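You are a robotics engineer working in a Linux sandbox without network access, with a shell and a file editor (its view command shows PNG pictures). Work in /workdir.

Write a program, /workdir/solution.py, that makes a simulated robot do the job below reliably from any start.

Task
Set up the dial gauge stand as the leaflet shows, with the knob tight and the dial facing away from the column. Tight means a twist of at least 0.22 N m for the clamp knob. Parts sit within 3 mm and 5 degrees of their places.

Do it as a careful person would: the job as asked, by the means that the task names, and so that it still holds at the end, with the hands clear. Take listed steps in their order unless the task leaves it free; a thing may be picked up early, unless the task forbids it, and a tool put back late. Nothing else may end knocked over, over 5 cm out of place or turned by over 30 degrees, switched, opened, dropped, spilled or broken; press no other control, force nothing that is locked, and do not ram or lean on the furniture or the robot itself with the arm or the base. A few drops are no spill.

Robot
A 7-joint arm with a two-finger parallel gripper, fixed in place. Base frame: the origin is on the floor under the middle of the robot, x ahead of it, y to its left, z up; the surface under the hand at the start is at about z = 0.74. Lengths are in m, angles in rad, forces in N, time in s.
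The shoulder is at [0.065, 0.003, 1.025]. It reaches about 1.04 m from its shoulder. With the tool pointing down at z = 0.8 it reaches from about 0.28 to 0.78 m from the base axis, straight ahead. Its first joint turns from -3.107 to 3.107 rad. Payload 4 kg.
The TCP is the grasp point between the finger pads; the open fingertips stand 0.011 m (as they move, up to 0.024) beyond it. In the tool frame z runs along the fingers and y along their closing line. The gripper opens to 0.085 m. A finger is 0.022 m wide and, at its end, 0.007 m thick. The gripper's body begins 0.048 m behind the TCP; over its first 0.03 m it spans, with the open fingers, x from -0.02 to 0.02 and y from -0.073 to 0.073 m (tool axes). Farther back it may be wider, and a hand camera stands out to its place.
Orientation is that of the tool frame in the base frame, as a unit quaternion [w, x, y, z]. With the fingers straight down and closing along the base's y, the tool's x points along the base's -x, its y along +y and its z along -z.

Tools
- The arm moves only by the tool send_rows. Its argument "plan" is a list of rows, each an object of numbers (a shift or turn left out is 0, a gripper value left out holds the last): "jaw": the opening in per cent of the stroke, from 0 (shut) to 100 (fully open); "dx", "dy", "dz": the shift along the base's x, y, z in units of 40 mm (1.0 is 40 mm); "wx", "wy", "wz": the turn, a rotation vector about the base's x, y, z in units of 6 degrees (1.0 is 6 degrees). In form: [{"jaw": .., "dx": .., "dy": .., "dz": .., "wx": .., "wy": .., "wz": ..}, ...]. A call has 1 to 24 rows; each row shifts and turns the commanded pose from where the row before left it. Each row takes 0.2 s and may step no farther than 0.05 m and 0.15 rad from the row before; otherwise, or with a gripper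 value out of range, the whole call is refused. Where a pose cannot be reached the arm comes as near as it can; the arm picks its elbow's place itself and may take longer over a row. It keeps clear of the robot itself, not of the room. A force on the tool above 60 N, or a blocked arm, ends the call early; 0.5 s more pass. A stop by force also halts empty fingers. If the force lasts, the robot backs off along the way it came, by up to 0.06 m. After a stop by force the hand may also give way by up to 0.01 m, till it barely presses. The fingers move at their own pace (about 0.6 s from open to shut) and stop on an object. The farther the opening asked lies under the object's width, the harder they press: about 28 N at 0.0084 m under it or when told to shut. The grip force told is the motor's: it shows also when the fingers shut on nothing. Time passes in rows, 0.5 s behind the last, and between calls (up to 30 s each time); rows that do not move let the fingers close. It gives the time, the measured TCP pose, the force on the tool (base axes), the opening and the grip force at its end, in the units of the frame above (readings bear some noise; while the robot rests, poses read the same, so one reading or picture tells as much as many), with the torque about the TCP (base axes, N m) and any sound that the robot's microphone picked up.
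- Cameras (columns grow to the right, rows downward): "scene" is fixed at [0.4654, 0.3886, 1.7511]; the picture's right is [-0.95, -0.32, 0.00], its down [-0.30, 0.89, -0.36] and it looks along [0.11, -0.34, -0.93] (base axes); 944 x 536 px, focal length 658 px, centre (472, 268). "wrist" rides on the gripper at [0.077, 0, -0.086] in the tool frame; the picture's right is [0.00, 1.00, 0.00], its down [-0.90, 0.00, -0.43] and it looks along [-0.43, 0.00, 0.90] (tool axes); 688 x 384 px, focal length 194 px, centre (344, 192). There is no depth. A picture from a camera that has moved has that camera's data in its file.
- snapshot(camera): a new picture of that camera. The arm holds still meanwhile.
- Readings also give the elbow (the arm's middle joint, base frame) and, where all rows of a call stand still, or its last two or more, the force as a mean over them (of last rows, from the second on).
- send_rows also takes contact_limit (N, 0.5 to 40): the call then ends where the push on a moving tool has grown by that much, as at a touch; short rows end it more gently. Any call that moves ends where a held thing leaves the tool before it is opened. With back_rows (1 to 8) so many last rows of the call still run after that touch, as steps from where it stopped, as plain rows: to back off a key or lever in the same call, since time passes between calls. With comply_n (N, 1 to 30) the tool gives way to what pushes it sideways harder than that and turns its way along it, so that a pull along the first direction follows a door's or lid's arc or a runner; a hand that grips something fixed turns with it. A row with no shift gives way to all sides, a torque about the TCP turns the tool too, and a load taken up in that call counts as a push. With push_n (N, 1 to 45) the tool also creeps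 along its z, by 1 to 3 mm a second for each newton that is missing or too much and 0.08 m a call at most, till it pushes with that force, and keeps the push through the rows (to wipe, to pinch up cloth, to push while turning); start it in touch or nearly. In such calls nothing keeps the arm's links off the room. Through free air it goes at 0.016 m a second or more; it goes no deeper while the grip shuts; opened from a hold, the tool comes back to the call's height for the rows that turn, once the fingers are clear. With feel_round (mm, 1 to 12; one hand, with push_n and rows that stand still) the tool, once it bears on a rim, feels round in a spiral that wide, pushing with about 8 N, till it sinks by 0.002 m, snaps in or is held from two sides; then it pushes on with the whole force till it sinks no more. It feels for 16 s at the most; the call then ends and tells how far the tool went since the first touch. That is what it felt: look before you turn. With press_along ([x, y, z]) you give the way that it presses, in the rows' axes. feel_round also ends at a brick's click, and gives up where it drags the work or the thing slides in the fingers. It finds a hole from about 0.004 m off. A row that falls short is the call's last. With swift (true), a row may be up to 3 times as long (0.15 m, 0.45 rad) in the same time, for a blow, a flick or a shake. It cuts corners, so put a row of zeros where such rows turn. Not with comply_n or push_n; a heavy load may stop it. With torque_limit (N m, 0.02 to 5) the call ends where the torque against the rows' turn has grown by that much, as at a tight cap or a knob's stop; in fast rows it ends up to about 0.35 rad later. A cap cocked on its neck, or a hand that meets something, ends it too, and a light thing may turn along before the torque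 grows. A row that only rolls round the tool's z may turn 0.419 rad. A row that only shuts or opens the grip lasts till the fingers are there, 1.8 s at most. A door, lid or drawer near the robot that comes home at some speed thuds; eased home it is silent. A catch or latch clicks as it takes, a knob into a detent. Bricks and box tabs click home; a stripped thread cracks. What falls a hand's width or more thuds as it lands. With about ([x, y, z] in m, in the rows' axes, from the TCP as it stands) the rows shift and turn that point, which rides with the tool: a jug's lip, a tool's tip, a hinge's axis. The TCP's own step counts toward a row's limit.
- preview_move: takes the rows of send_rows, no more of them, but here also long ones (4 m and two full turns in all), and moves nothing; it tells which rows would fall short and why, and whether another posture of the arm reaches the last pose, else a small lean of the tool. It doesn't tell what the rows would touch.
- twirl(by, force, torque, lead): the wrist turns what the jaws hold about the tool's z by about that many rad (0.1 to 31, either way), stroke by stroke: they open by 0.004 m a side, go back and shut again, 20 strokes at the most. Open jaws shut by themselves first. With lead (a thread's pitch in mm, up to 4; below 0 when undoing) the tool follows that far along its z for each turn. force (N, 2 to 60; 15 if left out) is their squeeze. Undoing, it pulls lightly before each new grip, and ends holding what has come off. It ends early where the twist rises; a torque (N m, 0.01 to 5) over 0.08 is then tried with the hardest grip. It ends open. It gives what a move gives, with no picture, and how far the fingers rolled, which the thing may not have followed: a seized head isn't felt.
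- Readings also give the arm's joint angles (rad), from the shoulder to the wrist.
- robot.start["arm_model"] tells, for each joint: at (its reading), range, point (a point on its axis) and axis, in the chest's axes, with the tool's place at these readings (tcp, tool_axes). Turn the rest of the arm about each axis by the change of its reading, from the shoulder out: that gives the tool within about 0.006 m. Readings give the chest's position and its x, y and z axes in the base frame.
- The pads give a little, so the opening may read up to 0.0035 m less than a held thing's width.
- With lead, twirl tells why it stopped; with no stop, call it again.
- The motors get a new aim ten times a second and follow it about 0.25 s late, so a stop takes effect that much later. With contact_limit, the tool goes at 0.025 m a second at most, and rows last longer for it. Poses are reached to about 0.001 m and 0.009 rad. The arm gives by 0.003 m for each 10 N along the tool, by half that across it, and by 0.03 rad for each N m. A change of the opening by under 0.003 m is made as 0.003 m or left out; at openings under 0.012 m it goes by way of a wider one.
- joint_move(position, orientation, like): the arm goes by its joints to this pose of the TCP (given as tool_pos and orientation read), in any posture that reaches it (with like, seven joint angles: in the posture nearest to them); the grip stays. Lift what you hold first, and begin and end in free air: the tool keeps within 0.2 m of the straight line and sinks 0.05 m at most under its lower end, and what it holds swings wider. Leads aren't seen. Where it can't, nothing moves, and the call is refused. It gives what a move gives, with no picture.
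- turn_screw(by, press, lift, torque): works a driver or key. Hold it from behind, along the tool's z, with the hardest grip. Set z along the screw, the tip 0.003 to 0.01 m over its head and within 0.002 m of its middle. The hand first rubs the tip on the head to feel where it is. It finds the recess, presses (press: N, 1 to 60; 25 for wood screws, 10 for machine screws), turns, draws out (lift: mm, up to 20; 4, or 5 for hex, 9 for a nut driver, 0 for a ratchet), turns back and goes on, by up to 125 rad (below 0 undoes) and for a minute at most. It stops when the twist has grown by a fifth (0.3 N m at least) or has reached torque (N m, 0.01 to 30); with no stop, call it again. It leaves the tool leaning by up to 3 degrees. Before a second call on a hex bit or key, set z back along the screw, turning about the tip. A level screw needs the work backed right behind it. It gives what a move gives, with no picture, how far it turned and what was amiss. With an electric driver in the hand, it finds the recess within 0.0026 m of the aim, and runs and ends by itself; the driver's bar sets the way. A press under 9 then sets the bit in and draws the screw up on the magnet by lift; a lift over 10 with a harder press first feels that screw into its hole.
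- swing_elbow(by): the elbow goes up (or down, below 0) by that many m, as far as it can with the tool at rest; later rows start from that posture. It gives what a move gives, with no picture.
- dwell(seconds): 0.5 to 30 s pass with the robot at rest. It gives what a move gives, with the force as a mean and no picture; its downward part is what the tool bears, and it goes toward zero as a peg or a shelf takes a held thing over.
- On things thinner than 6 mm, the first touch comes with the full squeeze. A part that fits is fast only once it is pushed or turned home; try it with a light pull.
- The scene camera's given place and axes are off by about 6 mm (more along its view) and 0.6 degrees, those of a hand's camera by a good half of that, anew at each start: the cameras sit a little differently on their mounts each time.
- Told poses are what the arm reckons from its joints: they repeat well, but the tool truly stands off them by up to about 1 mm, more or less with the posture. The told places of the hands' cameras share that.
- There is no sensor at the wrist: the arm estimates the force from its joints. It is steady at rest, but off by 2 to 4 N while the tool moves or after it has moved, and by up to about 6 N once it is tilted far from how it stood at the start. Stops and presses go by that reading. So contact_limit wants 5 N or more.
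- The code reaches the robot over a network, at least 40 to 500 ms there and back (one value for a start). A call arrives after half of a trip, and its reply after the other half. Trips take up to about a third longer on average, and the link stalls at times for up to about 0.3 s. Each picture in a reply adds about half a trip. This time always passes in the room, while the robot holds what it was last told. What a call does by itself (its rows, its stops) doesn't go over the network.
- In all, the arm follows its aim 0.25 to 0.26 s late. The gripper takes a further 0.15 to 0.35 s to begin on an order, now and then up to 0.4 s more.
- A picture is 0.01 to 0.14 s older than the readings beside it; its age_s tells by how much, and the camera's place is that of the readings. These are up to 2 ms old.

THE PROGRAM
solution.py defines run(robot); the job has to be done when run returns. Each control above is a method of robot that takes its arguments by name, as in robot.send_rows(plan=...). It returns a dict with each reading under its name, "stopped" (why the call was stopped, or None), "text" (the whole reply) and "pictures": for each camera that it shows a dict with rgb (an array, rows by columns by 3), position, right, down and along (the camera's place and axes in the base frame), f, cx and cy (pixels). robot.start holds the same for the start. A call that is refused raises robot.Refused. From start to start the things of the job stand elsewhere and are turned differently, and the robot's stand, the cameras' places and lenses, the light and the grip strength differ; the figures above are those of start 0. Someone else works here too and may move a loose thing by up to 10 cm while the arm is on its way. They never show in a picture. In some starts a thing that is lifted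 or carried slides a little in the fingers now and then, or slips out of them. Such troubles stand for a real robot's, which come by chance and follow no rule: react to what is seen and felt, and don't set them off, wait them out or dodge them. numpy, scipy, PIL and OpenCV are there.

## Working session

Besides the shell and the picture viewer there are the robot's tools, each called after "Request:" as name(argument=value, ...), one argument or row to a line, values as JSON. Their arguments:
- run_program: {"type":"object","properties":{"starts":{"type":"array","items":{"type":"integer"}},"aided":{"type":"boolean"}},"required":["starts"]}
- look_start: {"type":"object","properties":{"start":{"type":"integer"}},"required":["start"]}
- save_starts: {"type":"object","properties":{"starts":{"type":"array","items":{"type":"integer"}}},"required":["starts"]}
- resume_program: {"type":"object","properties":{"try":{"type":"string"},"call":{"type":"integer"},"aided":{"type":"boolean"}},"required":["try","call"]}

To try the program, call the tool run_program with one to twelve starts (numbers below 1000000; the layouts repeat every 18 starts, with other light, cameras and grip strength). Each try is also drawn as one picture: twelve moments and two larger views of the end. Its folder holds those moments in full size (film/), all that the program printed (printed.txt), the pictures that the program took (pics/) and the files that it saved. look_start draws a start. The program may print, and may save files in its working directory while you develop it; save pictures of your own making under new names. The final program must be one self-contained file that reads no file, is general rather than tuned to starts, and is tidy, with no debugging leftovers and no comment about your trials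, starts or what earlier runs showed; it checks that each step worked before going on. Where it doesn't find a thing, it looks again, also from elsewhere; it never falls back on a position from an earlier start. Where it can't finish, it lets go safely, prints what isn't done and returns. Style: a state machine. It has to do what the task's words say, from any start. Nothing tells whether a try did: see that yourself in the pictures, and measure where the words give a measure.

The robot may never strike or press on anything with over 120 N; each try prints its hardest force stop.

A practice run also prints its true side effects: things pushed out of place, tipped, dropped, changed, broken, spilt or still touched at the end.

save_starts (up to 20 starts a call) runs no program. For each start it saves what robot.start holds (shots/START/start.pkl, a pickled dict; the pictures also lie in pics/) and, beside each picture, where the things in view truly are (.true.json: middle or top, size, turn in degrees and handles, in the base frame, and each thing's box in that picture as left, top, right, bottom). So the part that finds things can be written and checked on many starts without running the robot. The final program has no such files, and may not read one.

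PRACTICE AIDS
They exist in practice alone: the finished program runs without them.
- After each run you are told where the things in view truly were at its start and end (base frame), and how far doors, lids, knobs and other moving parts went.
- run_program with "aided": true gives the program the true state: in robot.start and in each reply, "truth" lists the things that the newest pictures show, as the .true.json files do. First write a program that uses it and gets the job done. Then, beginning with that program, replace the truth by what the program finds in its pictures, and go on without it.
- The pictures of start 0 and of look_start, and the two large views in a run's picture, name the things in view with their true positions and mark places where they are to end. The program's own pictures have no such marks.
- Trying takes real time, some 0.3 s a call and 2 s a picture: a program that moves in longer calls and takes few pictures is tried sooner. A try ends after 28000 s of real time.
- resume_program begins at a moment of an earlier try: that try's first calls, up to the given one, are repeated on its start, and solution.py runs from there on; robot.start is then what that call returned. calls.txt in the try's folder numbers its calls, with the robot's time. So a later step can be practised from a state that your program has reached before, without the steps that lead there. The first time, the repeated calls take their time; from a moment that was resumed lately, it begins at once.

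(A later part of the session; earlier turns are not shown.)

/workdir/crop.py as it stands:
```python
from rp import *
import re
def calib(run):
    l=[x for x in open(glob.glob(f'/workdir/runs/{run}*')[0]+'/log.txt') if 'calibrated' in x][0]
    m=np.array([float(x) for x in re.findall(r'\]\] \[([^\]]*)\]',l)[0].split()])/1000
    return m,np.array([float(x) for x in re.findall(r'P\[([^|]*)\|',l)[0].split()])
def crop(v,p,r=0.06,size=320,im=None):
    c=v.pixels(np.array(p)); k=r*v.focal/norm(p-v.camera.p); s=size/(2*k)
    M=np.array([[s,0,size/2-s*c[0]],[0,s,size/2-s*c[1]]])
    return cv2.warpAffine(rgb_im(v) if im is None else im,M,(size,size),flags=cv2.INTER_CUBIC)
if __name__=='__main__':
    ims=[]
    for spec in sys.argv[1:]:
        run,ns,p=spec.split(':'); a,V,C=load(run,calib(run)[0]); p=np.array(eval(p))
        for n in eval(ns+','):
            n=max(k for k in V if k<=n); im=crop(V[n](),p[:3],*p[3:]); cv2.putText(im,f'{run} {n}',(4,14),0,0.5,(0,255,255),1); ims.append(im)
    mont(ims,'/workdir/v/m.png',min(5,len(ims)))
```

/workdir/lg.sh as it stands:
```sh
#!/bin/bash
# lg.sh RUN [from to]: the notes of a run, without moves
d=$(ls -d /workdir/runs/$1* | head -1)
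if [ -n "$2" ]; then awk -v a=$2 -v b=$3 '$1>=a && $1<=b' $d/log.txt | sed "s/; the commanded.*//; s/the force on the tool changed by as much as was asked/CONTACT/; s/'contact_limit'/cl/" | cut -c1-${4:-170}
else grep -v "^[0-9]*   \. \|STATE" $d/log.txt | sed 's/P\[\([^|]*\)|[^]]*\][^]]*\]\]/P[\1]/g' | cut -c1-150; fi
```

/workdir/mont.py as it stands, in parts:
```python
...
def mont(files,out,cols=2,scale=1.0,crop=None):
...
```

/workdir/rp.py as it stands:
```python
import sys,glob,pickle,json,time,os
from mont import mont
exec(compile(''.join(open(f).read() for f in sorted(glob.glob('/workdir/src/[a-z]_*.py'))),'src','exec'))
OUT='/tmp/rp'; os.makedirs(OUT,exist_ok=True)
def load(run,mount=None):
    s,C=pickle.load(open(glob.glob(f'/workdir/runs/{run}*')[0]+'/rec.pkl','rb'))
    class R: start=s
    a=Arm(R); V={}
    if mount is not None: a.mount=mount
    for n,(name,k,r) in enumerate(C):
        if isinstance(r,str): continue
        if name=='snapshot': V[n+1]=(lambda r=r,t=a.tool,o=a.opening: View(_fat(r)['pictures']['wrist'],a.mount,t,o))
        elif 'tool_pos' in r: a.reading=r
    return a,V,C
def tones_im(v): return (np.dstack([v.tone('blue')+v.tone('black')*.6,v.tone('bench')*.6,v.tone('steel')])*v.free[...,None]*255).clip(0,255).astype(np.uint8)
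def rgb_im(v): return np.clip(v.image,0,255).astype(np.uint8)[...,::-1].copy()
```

Request:
run_program(
  starts=[229,230,231,233,234,235,236,237,238,239,240,241],
)

```text
start 229: the program ran to its end; ended at 973 s after 355 calls; force stops 0; side effects: none; picture: runs/038_start229/film.png
truly, at the start (base frame, m): grooved anvil middle [0.582, 0.154, 0.747], turned 73.0 degrees; setting cylinder middle [0.695, 0.112, 0.75], turned 37.0 degrees; height sleeve middle [0.48, -0.043, 0.766], turned 167.0 degrees; gauge bracket middle [0.691, 0.261, 0.751], turned -71.0 degrees; flanged bush middle [0.727, -0.205, 0.796], turned -89.0 degrees; dial gauge middle [0.541, -0.21, 0.75], turned 126.0 degrees; clamp knob middle [0.546, 0.003, 0.751], turned 81.0 degrees
truly, at the end (base frame, m): grooved anvil middle [0.653, -0.01, 0.787], turned 57.0 degrees; setting cylinder middle [0.653, -0.01, 0.804], turned 31.0 degrees; height sleeve middle [0.713, -0.01, 0.806], turned 167.0 degrees; gauge bracket middle [0.694, -0.01, 0.843], turned -90.0 degrees; flanged bush middle [0.653, -0.01, 0.848], turned -75.0 degrees; dial gauge middle [0.653, -0.01, 0.873], turned -90.0 degrees; clamp knob middle [0.713, -0.01, 0.865], turned 31.0 degrees; granite stand base middle [0.685, -0.01, 0.8], turned -90.0 degrees; gauge stand leaflet middle [0.931, 0.035, 0.873], turned -91.0 degrees; gauge rest middle [0.728, -0.235, 0.767], turned -89.0 degrees
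Setback with the setting cylinder: it is not in the fingers.
Setback with the clamp knob: it is not in the fingers.
The stand is set up.

start 230: the program ran to its end; ended at 637 s after 232 calls; force stops 0; side effects: none; picture: runs/038_start230/film.png
truly, at the start (base frame, m): grooved anvil middle [0.489, 0.42, 0.747], turned 164.0 degrees; setting cylinder middle [0.694, 0.481, 0.75], turned -96.0 degrees; height sleeve middle [0.664, 0.312, 0.766], turned -43.0 degrees; gauge bracket middle [0.785, 0.457, 0.751], turned 131.0 degrees; flanged bush middle [0.667, -0.107, 0.796], turned -76.0 degrees; dial gauge middle [0.568, 0.105, 0.75], turned 127.0 degrees; clamp knob middle [0.693, -0.048, 0.751], turned -179.0 degrees
truly, at the end (base frame, m): grooved anvil middle [0.653, 0.14, 0.787], turned 119.0 degrees; setting cylinder middle [0.652, 0.14, 0.804], turned -155.0 degrees; height sleeve middle [0.713, 0.14, 0.806], turned -73.0 degrees; gauge bracket middle [0.694, 0.14, 0.843], turned -91.0 degrees; flanged bush middle [0.653, 0.141, 0.848], turned -61.0 degrees; dial gauge middle [0.653, 0.141, 0.873], turned -91.0 degrees; clamp knob middle [0.713, 0.14, 0.865], turned 42.0 degrees; granite stand base middle [0.685, 0.14, 0.8], turned -90.0 degrees; gauge stand leaflet middle [0.924, 0.102, 0.873], turned -79.0 degrees; gauge rest middle [0.674, -0.136, 0.767], turned -76.0 degrees
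The stand is set up.

start 231: the program ran to its end; ended at 695 s after 238 calls; force stops 0; side effects: none; picture: runs/038_start231/film.png
truly, at the start (base frame, m): grooved anvil middle [0.775, 0.134, 0.747], turned 13.0 degrees; setting cylinder middle [0.655, -0.03, 0.75], turned 121.0 degrees; height sleeve middle [0.595, -0.015, 0.766], turned 166.0 degrees; gauge bracket middle [0.61, 0.173, 0.751], turned -157.0 degrees; flanged bush middle [0.756, -0.393, 0.796], turned -121.0 degrees; dial gauge middle [0.582, -0.343, 0.75], turned 139.0 degrees; clamp knob middle [0.438, -0.119, 0.751], turned 124.0 degrees
truly, at the end (base frame, m): grooved anvil middle [0.653, -0.16, 0.787], turned -6.0 degrees; setting cylinder middle [0.654, -0.161, 0.804], turned 121.0 degrees; height sleeve middle [0.713, -0.16, 0.806], turned 167.0 degrees; gauge bracket middle [0.694, -0.16, 0.843], turned -90.0 degrees; flanged bush middle [0.653, -0.16, 0.848], turned -91.0 degrees; dial gauge middle [0.653, -0.16, 0.873], turned -90.0 degrees; clamp knob middle [0.713, -0.16, 0.865], turned -93.0 degrees; granite stand base middle [0.685, -0.16, 0.8], turned -90.0 degrees; gauge stand leaflet middle [0.924, -0.173, 0.873], turned -87.0 degrees; gauge rest middle [0.741, -0.419, 0.767], turned -121.0 degrees
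The stand is set up.

start 233: the program ran to its end; ended at 737 s after 280 calls; force stops 0; side effects: none; picture: runs/038_start233/film.png
truly, at the start (base frame, m): grooved anvil middle [0.658, 0.28, 0.747], turned 104.0 degrees; setting cylinder middle [0.467, 0.386, 0.75], turned -129.0 degrees; height sleeve middle [0.541, 0.26, 0.766], turned -59.0 degrees; gauge bracket middle [0.779, 0.442, 0.751], turned -19.0 degrees; flanged bush middle [0.733, -0.084, 0.796], turned -77.0 degrees; dial gauge middle [0.599, 0.002, 0.75], turned 19.0 degrees; clamp knob middle [0.684, -0.017, 0.751], turned -106.0 degrees; granite stand base middle [0.685, 0.14, 0.8], turned -90.0 degrees
truly, at the end (base frame, m): grooved anvil middle [0.653, 0.14, 0.787], turned 75.0 degrees; setting cylinder middle [0.654, 0.141, 0.804], turned -173.0 degrees; height sleeve middle [0.713, 0.141, 0.806], turned -89.0 degrees; gauge bracket middle [0.694, 0.14, 0.843], turned -90.0 degrees; flanged bush middle [0.653, 0.14, 0.848], turned -136.0 degrees; dial gauge middle [0.653, 0.14, 0.873], turned -90.0 degrees; clamp knob middle [0.713, 0.14, 0.865], turned 141.0 degrees; granite stand base middle [0.685, 0.14, 0.8], turned -90.0 degrees; gauge stand leaflet middle [0.934, 0.086, 0.873], turned -99.0 degrees; gauge rest middle [0.74, -0.114, 0.767], turned -77.0 degrees
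Setback with the flanged bush: it is not in the fingers.
The stand is set up.

start 234: the program ran to its end; ended at 563 s after 200 calls; force stops 0; side effects: none; picture: runs/038_start234/film.png
truly, at the start (base frame, m): grooved anvil middle [0.456, 0.227, 0.747], turned -89.0 degrees; setting cylinder middle [0.659, 0.384, 0.75], turned 163.0 degrees; height sleeve middle [0.599, -0.047, 0.766], turned -42.0 degrees; gauge bracket middle [0.666, 0.253, 0.751], turned 171.0 degrees; flanged bush middle [0.663, -0.118, 0.796], turned -59.0 degrees; dial gauge middle [0.793, -0.063, 0.75], turned 180.0 degrees; clamp knob middle [0.503, -0.032, 0.751], turned 143.0 degrees; granite stand base middle [0.685, 0.09, 0.8], turned -90.0 degrees
truly, at the end (base frame, m): grooved anvil middle [0.653, 0.09, 0.787], turned -119.0 degrees; setting cylinder middle [0.653, 0.09, 0.804], turned 133.0 degrees; height sleeve middle [0.713, 0.09, 0.806], turned -42.0 degrees; gauge bracket middle [0.694, 0.09, 0.843], turned -90.0 degrees; flanged bush middle [0.653, 0.09, 0.848], turned -45.0 degrees; dial gauge middle [0.653, 0.089, 0.873], turned -90.0 degrees; clamp knob middle [0.713, 0.09, 0.865], turned 21.0 degrees; granite stand base middle [0.685, 0.09, 0.8], turned -90.0 degrees; gauge rest middle [0.679, -0.144, 0.767], turned -59.0 degrees; gauge stand leaflet middle [0.962, 0.105, 0.873], turned -92.0 degrees
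The stand is set up.

start 235: the program ran to its end; ended at 586 s after 216 calls; force stops 0; side effects: none; picture: runs/038_start235/film.png
truly, at the start (base frame, m): grooved anvil middle [0.588, -0.075, 0.747], turned -8.0 degrees; setting cylinder middle [0.533, 0.081, 0.75], turned -95.0 degrees; height sleeve middle [0.629, 0.214, 0.766], turned 84.0 degrees; gauge bracket middle [0.691, 0.269, 0.751], turned 12.0 degrees; flanged bush middle [0.741, -0.157, 0.796], turned -86.0 degrees; dial gauge middle [0.622, -0.164, 0.75], turned -72.0 degrees; clamp knob middle [0.67, -0.098, 0.751], turned -89.0 degrees; gauge rest middle [0.742, -0.187, 0.767], turned -86.0 degrees; granite stand base middle [0.685, 0.04, 0.8], turned -90.0 degrees
truly, at the end (base frame, m): grooved anvil middle [0.653, 0.04, 0.787], turned 11.0 degrees; setting cylinder middle [0.654, 0.04, 0.804], turned -106.0 degrees; height sleeve middle [0.714, 0.04, 0.806], turned 69.0 degrees; gauge bracket middle [0.694, 0.04, 0.843], turned -90.0 degrees; flanged bush middle [0.653, 0.04, 0.848], turned -75.0 degrees; dial gauge middle [0.653, 0.04, 0.873], turned -92.0 degrees; clamp knob middle [0.713, 0.04, 0.865], turned 157.0 degrees; granite stand base middle [0.685, 0.04, 0.8], turned -90.0 degrees; gauge stand leaflet middle [0.919, 0.154, 0.873], turned -79.0 degrees; gauge rest middle [0.742, -0.187, 0.767], turned -86.0 degrees
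The stand is set up.

start 236: the program ran to its end; ended at 1720 s after 588 calls; force stops 0; side effects: none; picture: runs/038_start236/film.png
truly, at the start (base frame, m): grooved anvil middle [0.678, 0.183, 0.747], turned -27.0 degrees; setting cylinder middle [0.79, 0.156, 0.75], turned 85.0 degrees; height sleeve middle [0.55, -0.008, 0.766], turned -138.0 degrees; gauge bracket middle [0.532, 0.168, 0.751], turned -125.0 degrees; flanged bush middle [0.708, -0.13, 0.796], turned -89.0 degrees; dial gauge middle [0.772, -0.295, 0.75], turned 35.0 degrees; clamp knob middle [0.523, -0.161, 0.751], turned 146.0 degrees; gauge rest middle [0.708, -0.16, 0.767], turned -89.0 degrees
truly, at the end (base frame, m): grooved anvil middle [0.654, -0.011, 0.787], turned -42.0 degrees; setting cylinder middle [0.654, -0.009, 0.804], turned 70.0 degrees; height sleeve middle [0.714, -0.012, 0.806], turned -137.0 degrees; gauge bracket middle [0.695, -0.011, 0.843], turned -91.0 degrees; flanged bush middle [0.654, -0.011, 0.848], turned -136.0 degrees; dial gauge middle [0.654, -0.011, 0.873], turned -91.0 degrees; clamp knob middle [0.714, -0.012, 0.865], turned -50.0 degrees; granite stand base middle [0.686, -0.012, 0.8], turned -91.0 degrees; gauge rest middle [0.708, -0.16, 0.767], turned -89.0 degrees; gauge stand leaflet middle [0.968, 0.019, 0.873], turned -91.0 degrees
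Setback with the flanged bush: it is not in the fingers.
Setback with the dial gauge: it does not go home.
Setback with the dial gauge: it does not go home.
Setback with the dial gauge: it does not go home.
Setback with the dial gauge: it is not in the fingers.
The stand is set up.

start 237: the program ran to its end; ended at 681 s after 219 calls; force stops 0; side effects: none; picture: runs/038_start237/film.png
truly, at the start (base frame, m): grooved anvil middle [0.54, 0.304, 0.747], turned -58.0 degrees; setting cylinder middle [0.675, 0.282, 0.75], turned -139.0 degrees; height sleeve middle [0.635, 0.022, 0.766], turned 23.0 degrees; gauge bracket middle [0.655, 0.426, 0.751], turned 143.0 degrees; flanged bush middle [0.72, -0.08, 0.796], turned -88.0 degrees; dial gauge middle [0.508, -0.099, 0.75], turned -100.0 degrees; clamp knob middle [0.793, -0.022, 0.751], turned -126.0 degrees; gauge rest middle [0.721, -0.11, 0.767], turned -88.0 degrees
truly, at the end (base frame, m): grooved anvil middle [0.653, 0.14, 0.787], turned -87.0 degrees; setting cylinder middle [0.654, 0.14, 0.804], turned -169.0 degrees; height sleeve middle [0.713, 0.14, 0.806], turned 22.0 degrees; gauge bracket middle [0.694, 0.14, 0.843], turned -90.0 degrees; flanged bush middle [0.654, 0.14, 0.848], turned -88.0 degrees; dial gauge middle [0.654, 0.14, 0.873], turned -90.0 degrees; clamp knob middle [0.713, 0.14, 0.865], turned 173.0 degrees; granite stand base middle [0.685, 0.14, 0.8], turned -90.0 degrees; gauge stand leaflet middle [0.941, 0.181, 0.873], turned -88.0 degrees; gauge rest middle [0.721, -0.11, 0.767], turned -88.0 degrees
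Setback with the clamp knob: the fingers met something.
The stand is set up.

start 238: the program ran to its end; ended at 671 s after 240 calls; force stops 0; side effects: none; picture: runs/038_start238/film.png
truly, at the start (base frame, m): grooved anvil middle [0.608, 0.263, 0.747], turned -126.0 degrees; setting cylinder middle [0.57, 0.199, 0.75], turned -65.0 degrees; height sleeve middle [0.556, -0.098, 0.766], turned -24.0 degrees; gauge bracket middle [0.744, 0.257, 0.751], turned -41.0 degrees; flanged bush middle [0.755, -0.109, 0.796], turned -79.0 degrees; dial gauge middle [0.581, 0.03, 0.75], turned -15.0 degrees; clamp knob middle [0.8, 0.093, 0.751], turned -147.0 degrees
truly, at the end (base frame, m): grooved anvil middle [0.653, 0.04, 0.787], turned -156.0 degrees; setting cylinder middle [0.654, 0.04, 0.804], turned -80.0 degrees; height sleeve middle [0.713, 0.04, 0.806], turned -9.0 degrees; gauge bracket middle [0.694, 0.04, 0.843], turned -90.0 degrees; flanged bush middle [0.653, 0.04, 0.848], turned -65.0 degrees; dial gauge middle [0.653, 0.04, 0.873], turned -90.0 degrees; clamp knob middle [0.713, 0.04, 0.865], turned 96.0 degrees; granite stand base middle [0.685, 0.04, 0.8], turned -90.0 degrees; gauge rest middle [0.761, -0.139, 0.767], turned -79.0 degrees; gauge stand leaflet middle [0.946, 0.028, 0.873], turned -90.0 degrees
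The stand is set up.

start 239: the program ran to its end; ended at 594 s after 219 calls; force stops 0; side effects: none; picture: runs/038_start239/film.png
truly, at the start (base frame, m): grooved anvil middle [0.701, 0.345, 0.747], turned 94.0 degrees; setting cylinder middle [0.709, 0.284, 0.75], turned 118.0 degrees; height sleeve middle [0.514, 0.098, 0.766], turned -48.0 degrees; gauge bracket middle [0.616, 0.324, 0.751], turned -22.0 degrees; flanged bush middle [0.741, -0.133, 0.796], turned -64.0 degrees; dial gauge middle [0.635, -0.21, 0.75], turned -61.0 degrees; clamp knob middle [0.551, -0.07, 0.751], turned 118.0 degrees; granite stand base middle [0.685, 0.09, 0.8], turned -90.0 degrees; gauge rest middle [0.754, -0.16, 0.767], turned -64.0 degrees; gauge stand leaflet middle [0.942, 0.047, 0.873], turned -89.0 degrees
truly, at the end (base frame, m): grooved anvil middle [0.653, 0.09, 0.787], turned 63.0 degrees; setting cylinder middle [0.652, 0.089, 0.804], turned 89.0 degrees; height sleeve middle [0.713, 0.09, 0.806], turned -56.0 degrees; gauge bracket middle [0.694, 0.09, 0.843], turned -90.0 degrees; flanged bush middle [0.653, 0.09, 0.848], turned -45.0 degrees; dial gauge middle [0.653, 0.09, 0.873], turned -90.0 degrees; clamp knob middle [0.713, 0.09, 0.865], turned 19.0 degrees; granite stand base middle [0.685, 0.09, 0.8], turned -90.0 degrees; gauge stand leaflet middle [0.942, 0.047, 0.873], turned -89.0 degrees; gauge rest middle [0.754, -0.16, 0.767], turned -64.0 degrees
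Setback with the height sleeve: it is not in the fingers.
The stand is set up.

start 240: the program ran to its end; ended at 1245 s after 467 calls; force stops 0; side effects: none; picture: runs/038_start240/film.png
truly, at the start (base frame, m): grooved anvil middle [0.537, 0.144, 0.747], turned 96.0 degrees; setting cylinder middle [0.744, 0.304, 0.75], turned -155.0 degrees; height sleeve middle [0.508, 0.063, 0.766], turned 90.0 degrees; gauge bracket middle [0.723, 0.502, 0.751], turned -39.0 degrees; flanged bush middle [0.695, -0.108, 0.796], turned -117.0 degrees; dial gauge middle [0.782, 0.007, 0.75], turned -38.0 degrees; clamp knob middle [0.557, 0.253, 0.751], turned -47.0 degrees
truly, at the end (base frame, m): grooved anvil middle [0.653, 0.14, 0.787], turned 81.0 degrees; setting cylinder middle [0.653, 0.141, 0.804], turned 175.0 degrees; height sleeve middle [0.713, 0.14, 0.806], turned 76.0 degrees; gauge bracket middle [0.694, 0.14, 0.843], turned -90.0 degrees; flanged bush middle [0.653, 0.14, 0.848], turned -165.0 degrees; dial gauge middle [0.653, 0.14, 0.873], turned -90.0 degrees; clamp knob middle [0.713, 0.14, 0.865], turned 171.0 degrees; granite stand base middle [0.685, 0.14, 0.8], turned -90.0 degrees; gauge stand leaflet middle [0.945, 0.151, 0.873], turned -90.0 degrees; gauge rest middle [0.682, -0.135, 0.767], turned -117.0 degrees
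Setback with the gauge bracket: it is not in the fingers.
Setback with the flanged bush: it is not in the fingers.
Setback with the flanged bush: it is not in the fingers.
Setback with the flanged bush: it is not in the fingers.
Setback with the flanged bush: it is not in the fingers.
Setback with the flanged bush: it is not in the fingers.
Setback with the dial gauge: it is not in the fingers.
The stand is set up.

start 241: the program ran to its end; ended at 621 s after 225 calls; force stops 0; side effects: none; picture: runs/038_start241/film.png
truly, at the start (base frame, m): grooved anvil middle [0.635, 0.307, 0.747], turned 44.0 degrees; setting cylinder middle [0.515, 0.44, 0.75], turned 16.0 degrees; height sleeve middle [0.711, 0.306, 0.766], turned 33.0 degrees; gauge bracket middle [0.759, 0.502, 0.751], turned 136.0 degrees; flanged bush middle [0.762, -0.038, 0.796], turned -85.0 degrees; dial gauge middle [0.611, -0.054, 0.75], turned -119.0 degrees; clamp knob middle [0.716, -0.156, 0.751], turned -165.0 degrees; granite stand base middle [0.685, 0.14, 0.8], turned -90.0 degrees; gauge rest middle [0.765, -0.068, 0.767], turned -85.0 degrees
truly, at the end (base frame, m): grooved anvil middle [0.653, 0.14, 0.787], turned 13.0 degrees; setting cylinder middle [0.653, 0.14, 0.804], turned -32.0 degrees; height sleeve middle [0.713, 0.14, 0.806], turned 7.0 degrees; gauge bracket middle [0.694, 0.14, 0.843], turned -90.0 degrees; flanged bush middle [0.653, 0.14, 0.848], turned -83.0 degrees; dial gauge middle [0.653, 0.14, 0.873], turned -90.0 degrees; clamp knob middle [0.713, 0.14, 0.865], turned 87.0 degrees; granite stand base middle [0.685, 0.14, 0.8], turned -90.0 degrees; gauge rest middle [0.765, -0.068, 0.767], turned -85.0 degrees;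 gauge stand leaflet middle [0.936, 0.134, 0.873], turned -98.0 degrees
Setback with the gauge bracket: it is not in the fingers.
The stand is set up.
```

```bash
cd /workdir && grep -n "SETBACK\|STATE APPROACH dial" runs/038_start236/log.txt | cut -c1-120; n=$(grep "STATE APPROACH dial" runs/038_start236/log.txt | head -1 | cut -d' ' -f1); ./lg.sh 038_start236 $((n-12)) $((n+28)) 190
```

```text
282:183 SETBACK it is not in the fingers
451:312 STATE APPROACH dial gauge
489:336 SETBACK it does not go home
537:385 STATE APPROACH dial gauge
575:409 SETBACK it does not go home
622:457 STATE APPROACH dial gauge
658:480 SETBACK it does not go home
705:528 STATE APPROACH dial gauge
722:541 SETBACK it is not in the fingers
741:555 STATE APPROACH dial gauge
300   . send_rows 4x[ 0.  0. 25.]  [0.512 -0.2596 0.7955] F [-1 0 -1.1] w 0.0213 20.3 t 999.5 
300 STATE CARRY flanged bush
301   . send_rows 3x[-35.7  18.1  50. ]  [0.4762 -0.2415 0.8451] F [-2.1 1.2 1.3] w 0.0213 19.6 t 1001 
302   . joint_move   [0.522 -0.2126 0.8598] F [-1.6 0.8 0.1] w 0.0213 20.3 t 1004 
303   . joint_move   [0.573 -0.1658 0.8827] F [-1.9 0.8 -0.1] w 0.0213 19.9 t 1006 
304   . joint_move   [0.6173 -0.094 0.9104] F [-1.4 0.5 -0.7] w 0.0213 19.5 t 1009 
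305   . joint_move   [0.644 0.0022 0.9403] F [-1.4 -0.3 0] w 0.0213 19.9 t 1012 
306   . send_rows 1x[  0.   0. -20.] {cl: 10} [0.6439 0.0028 0.92] F [-1.6 0.4 0.2] w 0.0213 19.6 t 1013 
306 STATE ALIGN flanged bush
307 held 0.5833 0.5957 0.7474 [ 0.1  -0.63 -0.4 ] [0. 0. 0.]
307 stand 0.8012 [ 1.3  -1.37  0.  ] -0.3589
307 bracket [-0.   -0.18  0.  ] -0.3046
307 align [-0.52  0.33 36.  ] [-0.   -0.    0.45]
308   . send_rows 4x[ 0.5 -0.3 -9. ] {cl: 8} [0.644 0.0022 0.9108] F [-2 -0.1 -0.2] w 0.0213 19.9 t 1015 
308 STATE SEAT flanged bush
309   . send_rows 23x[  0.    0.  -26.8] {cl: 7} [0.6452 0.0023 0.8834] F [1.8 1.8 1.3] w 0.0213 19.9 t 1020 
309 seating -0.5775 [1.8 1.8 1.3] [-0.02 -0.07 0.05]
309 seated -0.5775 [1.8 1.8 1.3]
309 STATE RELEASE flanged bush
310   . send_rows 1x[0 0 0]  [0.6442 0.0017 0.8832] F [-0.4 0 -0.3] w 0.0344 0 t 1022 
311   . send_rows 3x[-6.2  8.4 13.2]  [0.6383 0.0105 0.8965] F [-0.2 -0.8 0] w 0.0344 0 t 1023 
311 STATE CHECK flanged bush
312 stand 0.8039 [ 0.81 -0.44  0.  ] -0.0357
312 bracket [-0.   -0.58  0.  ] -0.4749
312 on seat flanged bush 0.5714 [ 0.    0.   -0.82] [0. 0. 0.]
312 STATE CHOOSE flanged bush
312 STATE APPROACH dial gauge
312 plan fit 2.867 P[0.7523 -0.2779 0.7651|x [ 0.91 -0.16  0.38] z [ 0.38 -0.07 -0.92]] P[0.6363 -0.0065 0.8978|x [-0.39 -0.65 -0.65] z [ 0.92 -0.29 -0.27]]
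313   . send_rows 1x[0 0 0]  [0.6382 0.0105 0.8963] F [-0.2 -0.8 0] w 0.0675 0 t 1026 
314   . send_rows 4x[  0.   0. 100.]  [0.6378 0.0104 0.9967] F [0.2 0.2 -2.3] w 0.0675 0 t 1030 
315   . joint_move   [0.6717 -0.0574 0.9243] F [-0.9 1.1 -0.5] w 0.0675 0.1 t 1033 
316   . joint_move   [0.7118 -0.1473 0.8741] F [-1.1 -0.5 0.5] w 0.0675 0 t 1036 
317   . joint_move   [0.7413 -0.2762 0.8427] F [0.1 0 0.1] w 0.0675 0.1 t 1039 
318   . send_rows 3x[  0.   0. -50.] {cl: 10} [0.7412 -0.2759 0.7925] F [0.7 -1.1 0.3] w 0.0675 0 t 1042 
319 hover 0.6824 0.9767 [-0.06  0.96  0.  ] -0.0344
319 dial 0.9909 40.9 9.299
319 STATE GRASP dial gauge
320   . send_rows 1x[-0.1  1.   0. ]  [0.7411 -0.2741 0.7925] F [1 -1 -0.6] w 0.0675 0 t 1043 
321   . send_rows 10x[ 11.3  -2.  -27.6] {cl: 8} [0.7517 -0.2768 0.7643] F [0 0.8 0.5] w 0.0675 0 t 1046 
322   . send_rows 1x[0 0 0]  [0.7521 -0.2766 0.7643] F [-0.3 0.7 0.4] w 0.0552 20.1 t 1048 
323 grasped 0.8477 0.0552 [ 0.95  0.78 -0.5 ] [ 0.05 -0.27  0.11]
324   . send_rows 4x[ 0.  0. 25.]  [0.7519 -0.2769 0.7893] F [-0.2 -0.1 -3.1] w 0.0552 19.5 t 1050 
324 STATE CARRY dial gauge
325   . send_rows 3x[ 0.  0. 50.]  [0.752 -0.277 0.8396] F [-0.9 -1.7 -2.9] w 0.0552 20 t 1052 
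326   . joint_move   [0.7941 -0.1574 0.8727] F [-0.6 -1.9 -2.5] w 0.0552 19.3 t 1055 
327   . joint_move   [0.7824 -0.0664 0.9167] F [-0.1 -1.6 -1.2] w 0.0552 20 t 1057 
328   . joint_move   [0.7268 -0.0168 0.9695] F [0.3 -2.6 -0.8] w 0.0552 19.9 t 1060 
329   . joint_move   [0.6371 -0.007 1.032] F [1.5 -1.6 -2] w 0.0552 20.3 t 1063 
330   . send_rows 3x[  0.   0. -70.] {cl: 10} [0.637 -0.0066 0.9623] F [1.1 -0.6 -1.5] w 0.0552 19.8 t 1066 
330 STATE ALIGN dial gauge
331 held 0.6541 0.4564 13.87 [5.17 1.06 1.09] [ 0.46 -5.97  5.85]
331 stand 0.5938 [3.27 0.79 0.  ] -0.8821
331 align [ 3.77  1.61 66.14] [ 0.41 -5.98  6.2 ]
332   . send_rows 3x[-2.8  1.7 -8.1] {cl: 8} [0.6347 -0.005 0.9549] F [0.1 -1.8 -1.1] w 0.0552 19.7 t 1069 
333 held 0.5683 0.5957 2.905 [0.12 0.22 0.28] [-0.61 -1.9   1.94]
333 stand 0.519 [0.14 0.2  0.  ] 0.1441
333 align [-0.06 -0.06 55.  ] [-0.   -0.   -0.06]
334   . send_rows 1x[0. 0. 0.] {cl: 8} [0.6347 -0.0053 0.9548] F [0 -1.9 -1.2] w 0.0552 19.8 t 1071 
334 STATE SEAT dial gauge
335   . send_rows 24x[  0.    0.  -28.4] {cl: 7} [0.6347 -0.005 0.94] F [-0.4 -1 1.6] w 0.0552 20.1 t 1076 stopped in row 17: CONTACT
335 seating 40.32 [-0.4 -1.   1.6] [0.19 0.07 0.06]
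336   . send_rows 24x[  0.2   0.  -23.7] {cl: 16} [0.635 -0.0053 0.9389] F [-0.3 -0.8 0.3] w 0.0552 19.4 t 1079 stopped in row 14: CONTACT
336 seating 39.44 [-0.3 -0.8  0.3] [0.19 0.15 -0.05]
336 seated 39.44 [-0.3 -0.8  0.3]
336 SETBACK it does not go home
336 STATE RECOVER dial gauge
337   . send_rows 7x[ 0.   0.  24.6] {cl: 15} [0.6342 -0.0052 0.9637] F [0.2 -0.7 -2] w 0.0552 20.1 t 1081 
337 STATE CARRY dial gauge
338   . send_rows 3x[ 0.  0. 50.]  [0.6342 -0.0053 1.014] F [0 -0.5 -2.6] w 0.0552 20 t 1083 
339   . joint_move   [0.7159 -0.0206 0.9659] F [0.4 -1.2 -2.4] w 0.0552 20.4 t 1086 
340   . joint_move   [0.7704 -0.0721 0.9243] F [-0.5 -0.2 -1.4] w 0.0552 20.2 t 1088 
```

```bash
cd /workdir && grep -E "STATE (APPROACH|GRASP|ALIGN|SEAT|RECOVER)| held | stand | align |seating|grasped|plan |calibr|base " runs/038_start236/log.txt | awk '$1>=336' | cut -c1-190; ls runs/038_start236/ov | grep -E "grasp|align" | tail -22 | tr '\n' ' '
```

```text
336 seating 39.44 [-0.3 -0.8  0.3] [0.19 0.15 -0.05]
336 STATE RECOVER dial gauge
362 base 0.5746 P[0.6854 -0.0119 0.7391|x [ 1.   -0.01  0.  ] z [0. 0. 1.]]
385 calibrated 0.7791 P[0.6855 -0.0117 0.7398|x [ 1.   -0.01  0.  ] z [0. 0. 1.]] [-1.62 -1.01  6.09  6.08 -4.84  4.89] [0.7791 0.2292 0.5329 0.2971]
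385 STATE APPROACH dial gauge
385 plan fit 2.817 P[0.7579 -0.2794 0.7646|x [ 0.95 -0.17  0.26] z [ 0.25 -0.04 -0.97]] P[0.6382 -0.0083 0.8966|x [-0.27 -0.68 -0.68] z [ 0.96 -0.2  -0.18]]
392 STATE GRASP dial gauge
396 grasped 0.8049 0.0552 [0.63 0.6  0.36] [-0.12  0.   -0.16]
403 STATE ALIGN dial gauge
404 held 0.6475 0.4317 11.52 [5.34 1.06 1.64] [ 0.42 -4.13  4.15]
404 stand 0.5826 [0.76 0.72 0.  ] -0.3371
404 align [ 5.    1.43 66.38] [ 0.41 -4.15  4.27]
406 held 0.6872 0.4494 1.266 [0.17 0.86 0.56] [ 0.12 -0.21  0.21]
406 stand 0.6112 [0.2  0.23 0.  ] 0.1367
406 align [-0.08 -0.07 55.  ] [ 0.   -0.   -0.05]
407 STATE SEAT dial gauge
408 seating 40.92 [ 0.4 -1.   1.7] [0.31 0.15 0.15]
409 seating 40.53 [ 0.6 -1.4  1.3] [0.24 0.1 0.16]
409 STATE RECOVER dial gauge
434 base 0.6111 P[0.6857 -0.0118 0.7398|x [ 1.   -0.01  0.  ] z [0. 0. 1.]]
457 calibrated 0.7689 P[0.6856 -0.0116 0.7402|x [ 1.   -0.01  0.  ] z [0. 0. 1.]] [-1.72 -0.85  5.65  6.94 -4.78  5.19] [0.7689 0.2449 0.5357 0.2727]
457 STATE APPROACH dial gauge
457 plan fit 2.817 P[0.7595 -0.2805 0.7651|x [ 0.95 -0.16  0.26] z [ 0.26 -0.04 -0.97]] P[0.6383 -0.0082 0.8971|x [-0.27 -0.68 -0.68] z [ 0.96 -0.2  -0.18]]
464 STATE GRASP dial gauge
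468 grasped 0.8107 0.0552 [ 0.67  0.61 -0.01] [-0.14 -0.22  0.2 ]
475 STATE ALIGN dial gauge
476 held 0.6202 0.2376 9.836 [ 4.59 -4.18 -4.23] [ 0.43 -2.55  2.5 ]
476 stand 0.5872 [-0.24  0.39  0.  ] -0.1864
476 align [ 4.66 -3.93 60.19] [ 0.43 -2.55  2.57]
478 held 0.6468 0.6789 0.2559 [-0.01 -0.13  0.02] [-0.07  0.07 -0.07]
478 stand 0.6267 [-0.6   0.21  0.  ] 0.1915
478 align [ 0.24 -0.06 55.  ] [-0.   -0.   -0.08]
479 STATE SEAT dial gauge
480 seating 47.71 [ 0.  -1.8  1.4] [0.36 0.11 0.16]
480 STATE RECOVER dial gauge
505 base 0.5921 P[0.6857 -0.0116 0.7402|x [ 1.   -0.01  0.  ] z [0. 0. 1.]]
528 calibrated 0.7554 P[0.6855 -0.0115 0.7402|x [ 1.   -0.01  0.  ] z [0. 0. 1.]] [-1.94 -0.76  5.61  7.16 -4.23  4.95] [0.7554 0.2533 0.5281 0.275]
528 STATE APPROACH dial gauge
528 plan fit 2.713 P[0.7639 -0.2698 0.7655|x [-0.08  0.79 -0.61] z [ 0.06 -0.61 -0.79]] P[0.6376 -0.0168 0.9044|x [ 0.6  -0.41  0.69] z [ 0.8   0.29 -0.53]]
536 STATE GRASP dial gauge
540 grasped 0.6774 0.0557 [-0.91  0.    0.26] [-0.08  0.16  0.39]
541   . send_rows 4x[ 0.  0. 25.]  [0.7641 -0.2706 0.7911] F [-1.3 0.9 0.9] w 0 0 t 1608 stopped in row 4: the held thing left the tool; the commanded pose is now the measured one
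541 STATE RECOVER dial gauge
555 STATE APPROACH dial gauge
555 plan fit 2.803 P[0.7630 -0.2682 0.7655|x [-0.06  0.79 -0.61] z [ 0.04 -0.61 -0.79]] P[0.6376 -0.0168 0.9044|x [ 0.6  -0.41  0.69] z [ 0.8   0.29 -0.53]]
562 STATE GRASP dial gauge
566 grasped 0.6826 0.0557 [-0.69 -0.7   0.88] [0.06 0.11 0.82]
574 STATE ALIGN dial gauge
575 held 0.7237 0.7329 1.635 [-0.46 -0.83  0.92] [ 0.57 -0.15 -0.08]
575 stand 0.6553 [-0.16 -0.56  0.  ] 0.3845
575 align [ 0.06  0.28 64.  ] [ 0.   -0.   -0.15]
576 STATE SEAT dial gauge
579 seating -2.27 [-0.2  0.9  4.8] [0.41 0.22 0.19]
090_align.jpg 107_grasp.jpg 113_align.jpg 129_grasp.jpg 135_align.jpg 180_grasp.jpg 227_grasp.jpg 267_grasp.jpg 299_grasp.jpg 307_align.jpg 323_grasp.jpg 331_align.jpg 333_align.jpg 396_grasp.jpg 404_align.jpg 406_align.jpg 468_grasp.jpg 476_align.jpg 478_align.jpg 540_grasp.jpg 566_grasp.jpg 575_align.jpg 
```

```bash
cd /workdir && python - <<'E'
import cv2,numpy as np,glob
d='runs/038_start236/ov/'
fs=[d+'323_grasp.jpg',d+'331_align.jpg',d+'333_align.jpg']+sorted(glob.glob(d+'40*_align.jpg'))[:1]
ims=[]
for f in fs:
    im=cv2.imread(f); print(f,im.shape)
    h,w=im.shape[:2]
    ims.append(cv2.resize(im,(800,int(h*800/w))))
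H=max(i.shape[0] for i in ims)
ims=[np.pad(i,((0,H-i.shape[0]),(0,0),(0,0))) for i in ims]
cv2.imwrite('v/m.png',np.vstack([np.hstack(ims[:2]),np.hstack(ims[2:])]))
E
```

```text
runs/038_start236/ov/323_grasp.jpg (594, 585, 3)
runs/038_start236/ov/331_align.jpg (930, 1233, 3)
runs/038_start236/ov/333_align.jpg (927, 1233, 3)
runs/038_start236/ov/404_align.jpg (930, 1230, 3)
```

View /workdir/v/m.png

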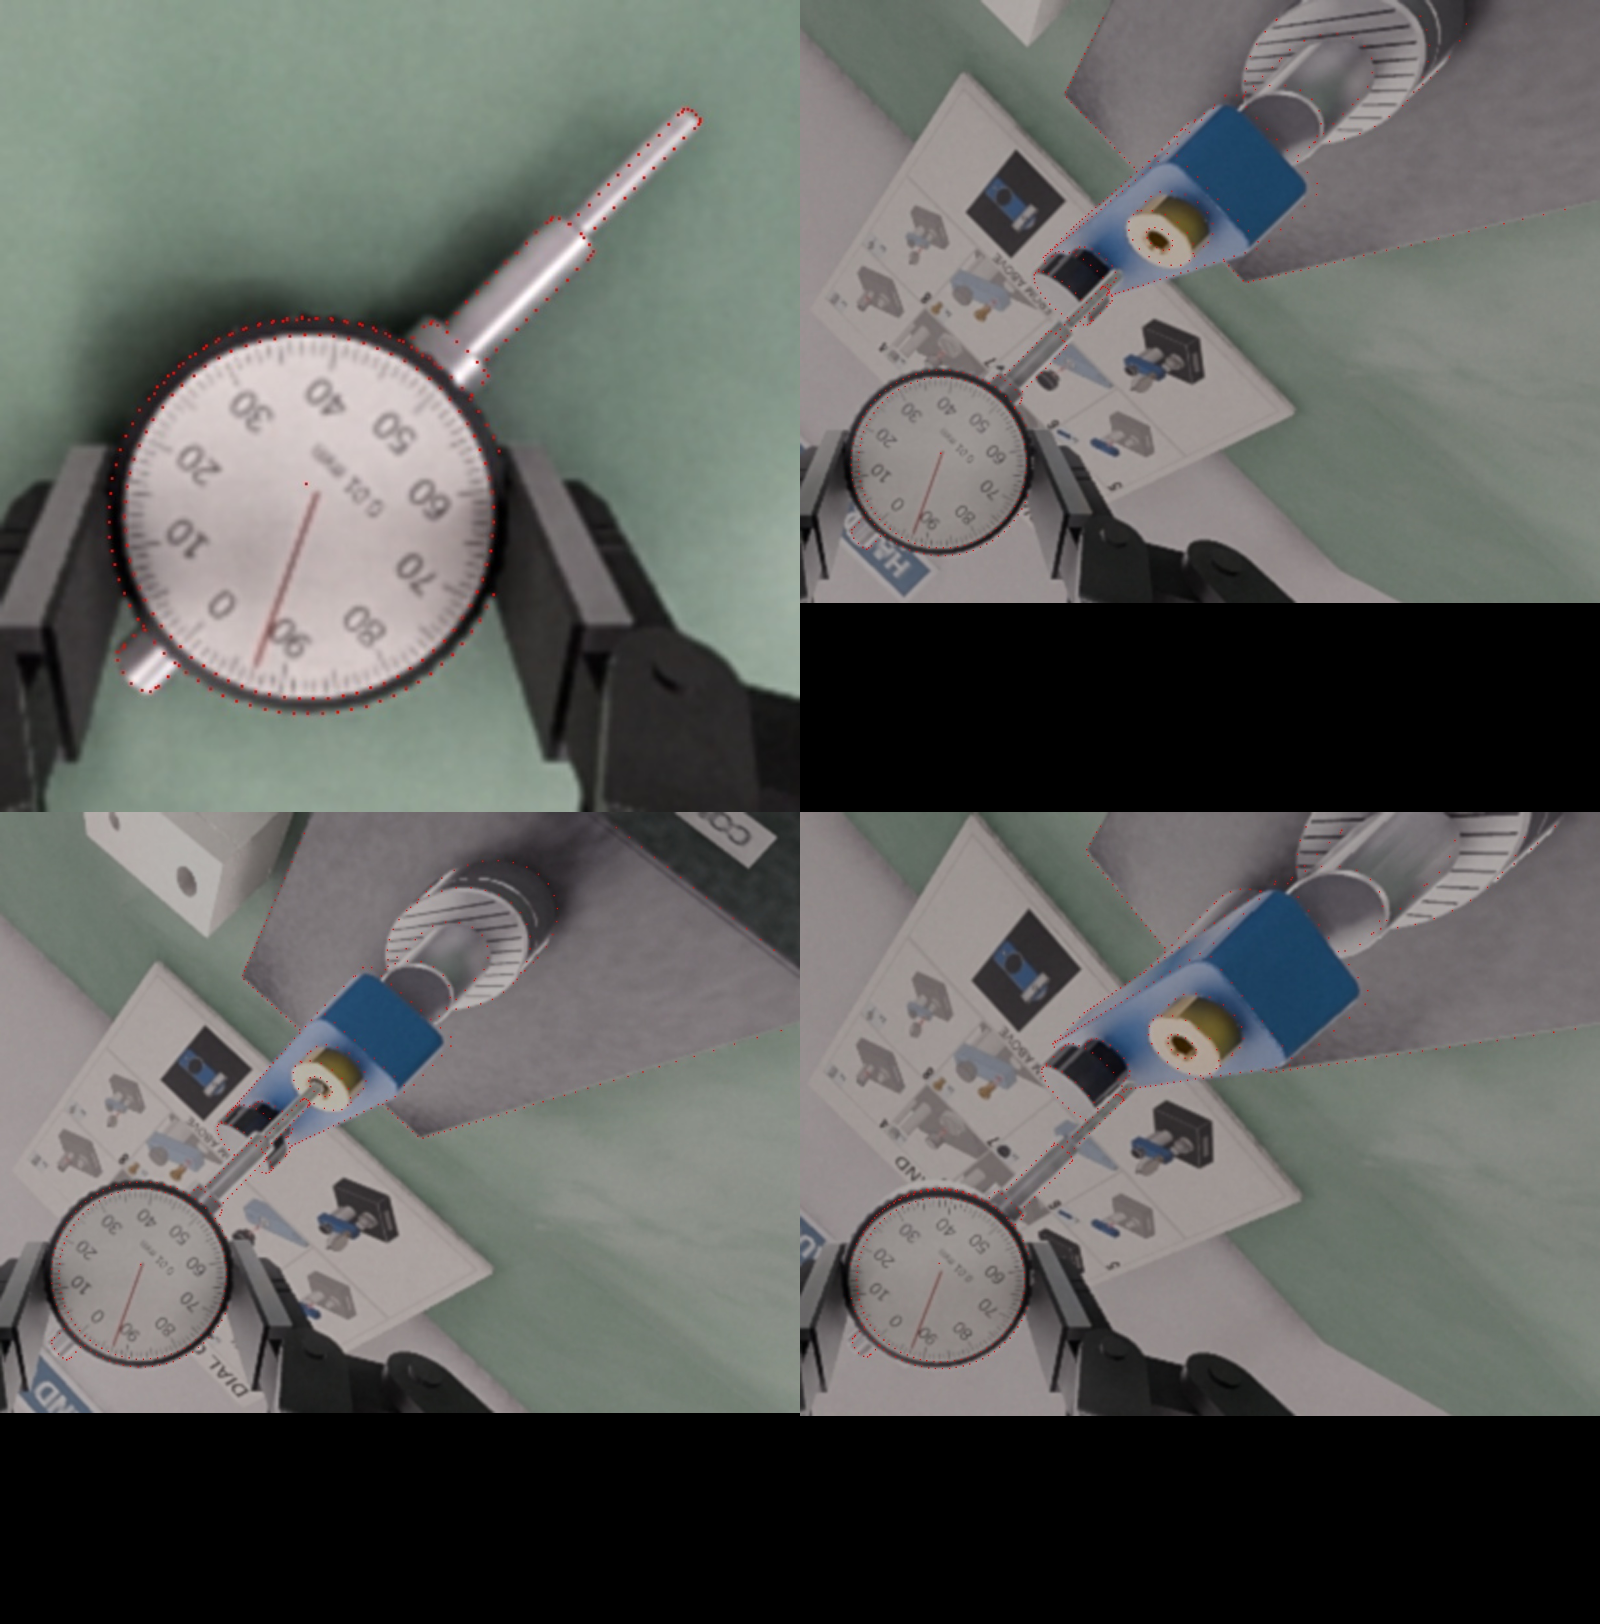

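```bash
cd /workdir && cat > t_g236.py <<'E'
from crop import *
run='038_start236'
a,V,C=load(run,calib(run)[0])
ims=[]
for n in (323,331,333,396,404,406,468,476,478):
    im=rgb_im(V[n]())[90:330,250:520]
    im=cv2.resize(im,None,fx=2.2,fy=2.2,interpolation=cv2.INTER_CUBIC)
    for x in range(0,im.shape[1],44): im[::4,x]=(0,255,255)
    for y in range(0,im.shape[0],44): im[y,::4]=(0,255,255)
    cv2.putText(im,str(n),(4,16),0,0.6,(0,0,255),2); ims.append(im)
mont(ims,'/workdir/v/m.png',3)
E
python t_g236.py
```

```text
(no output)
```

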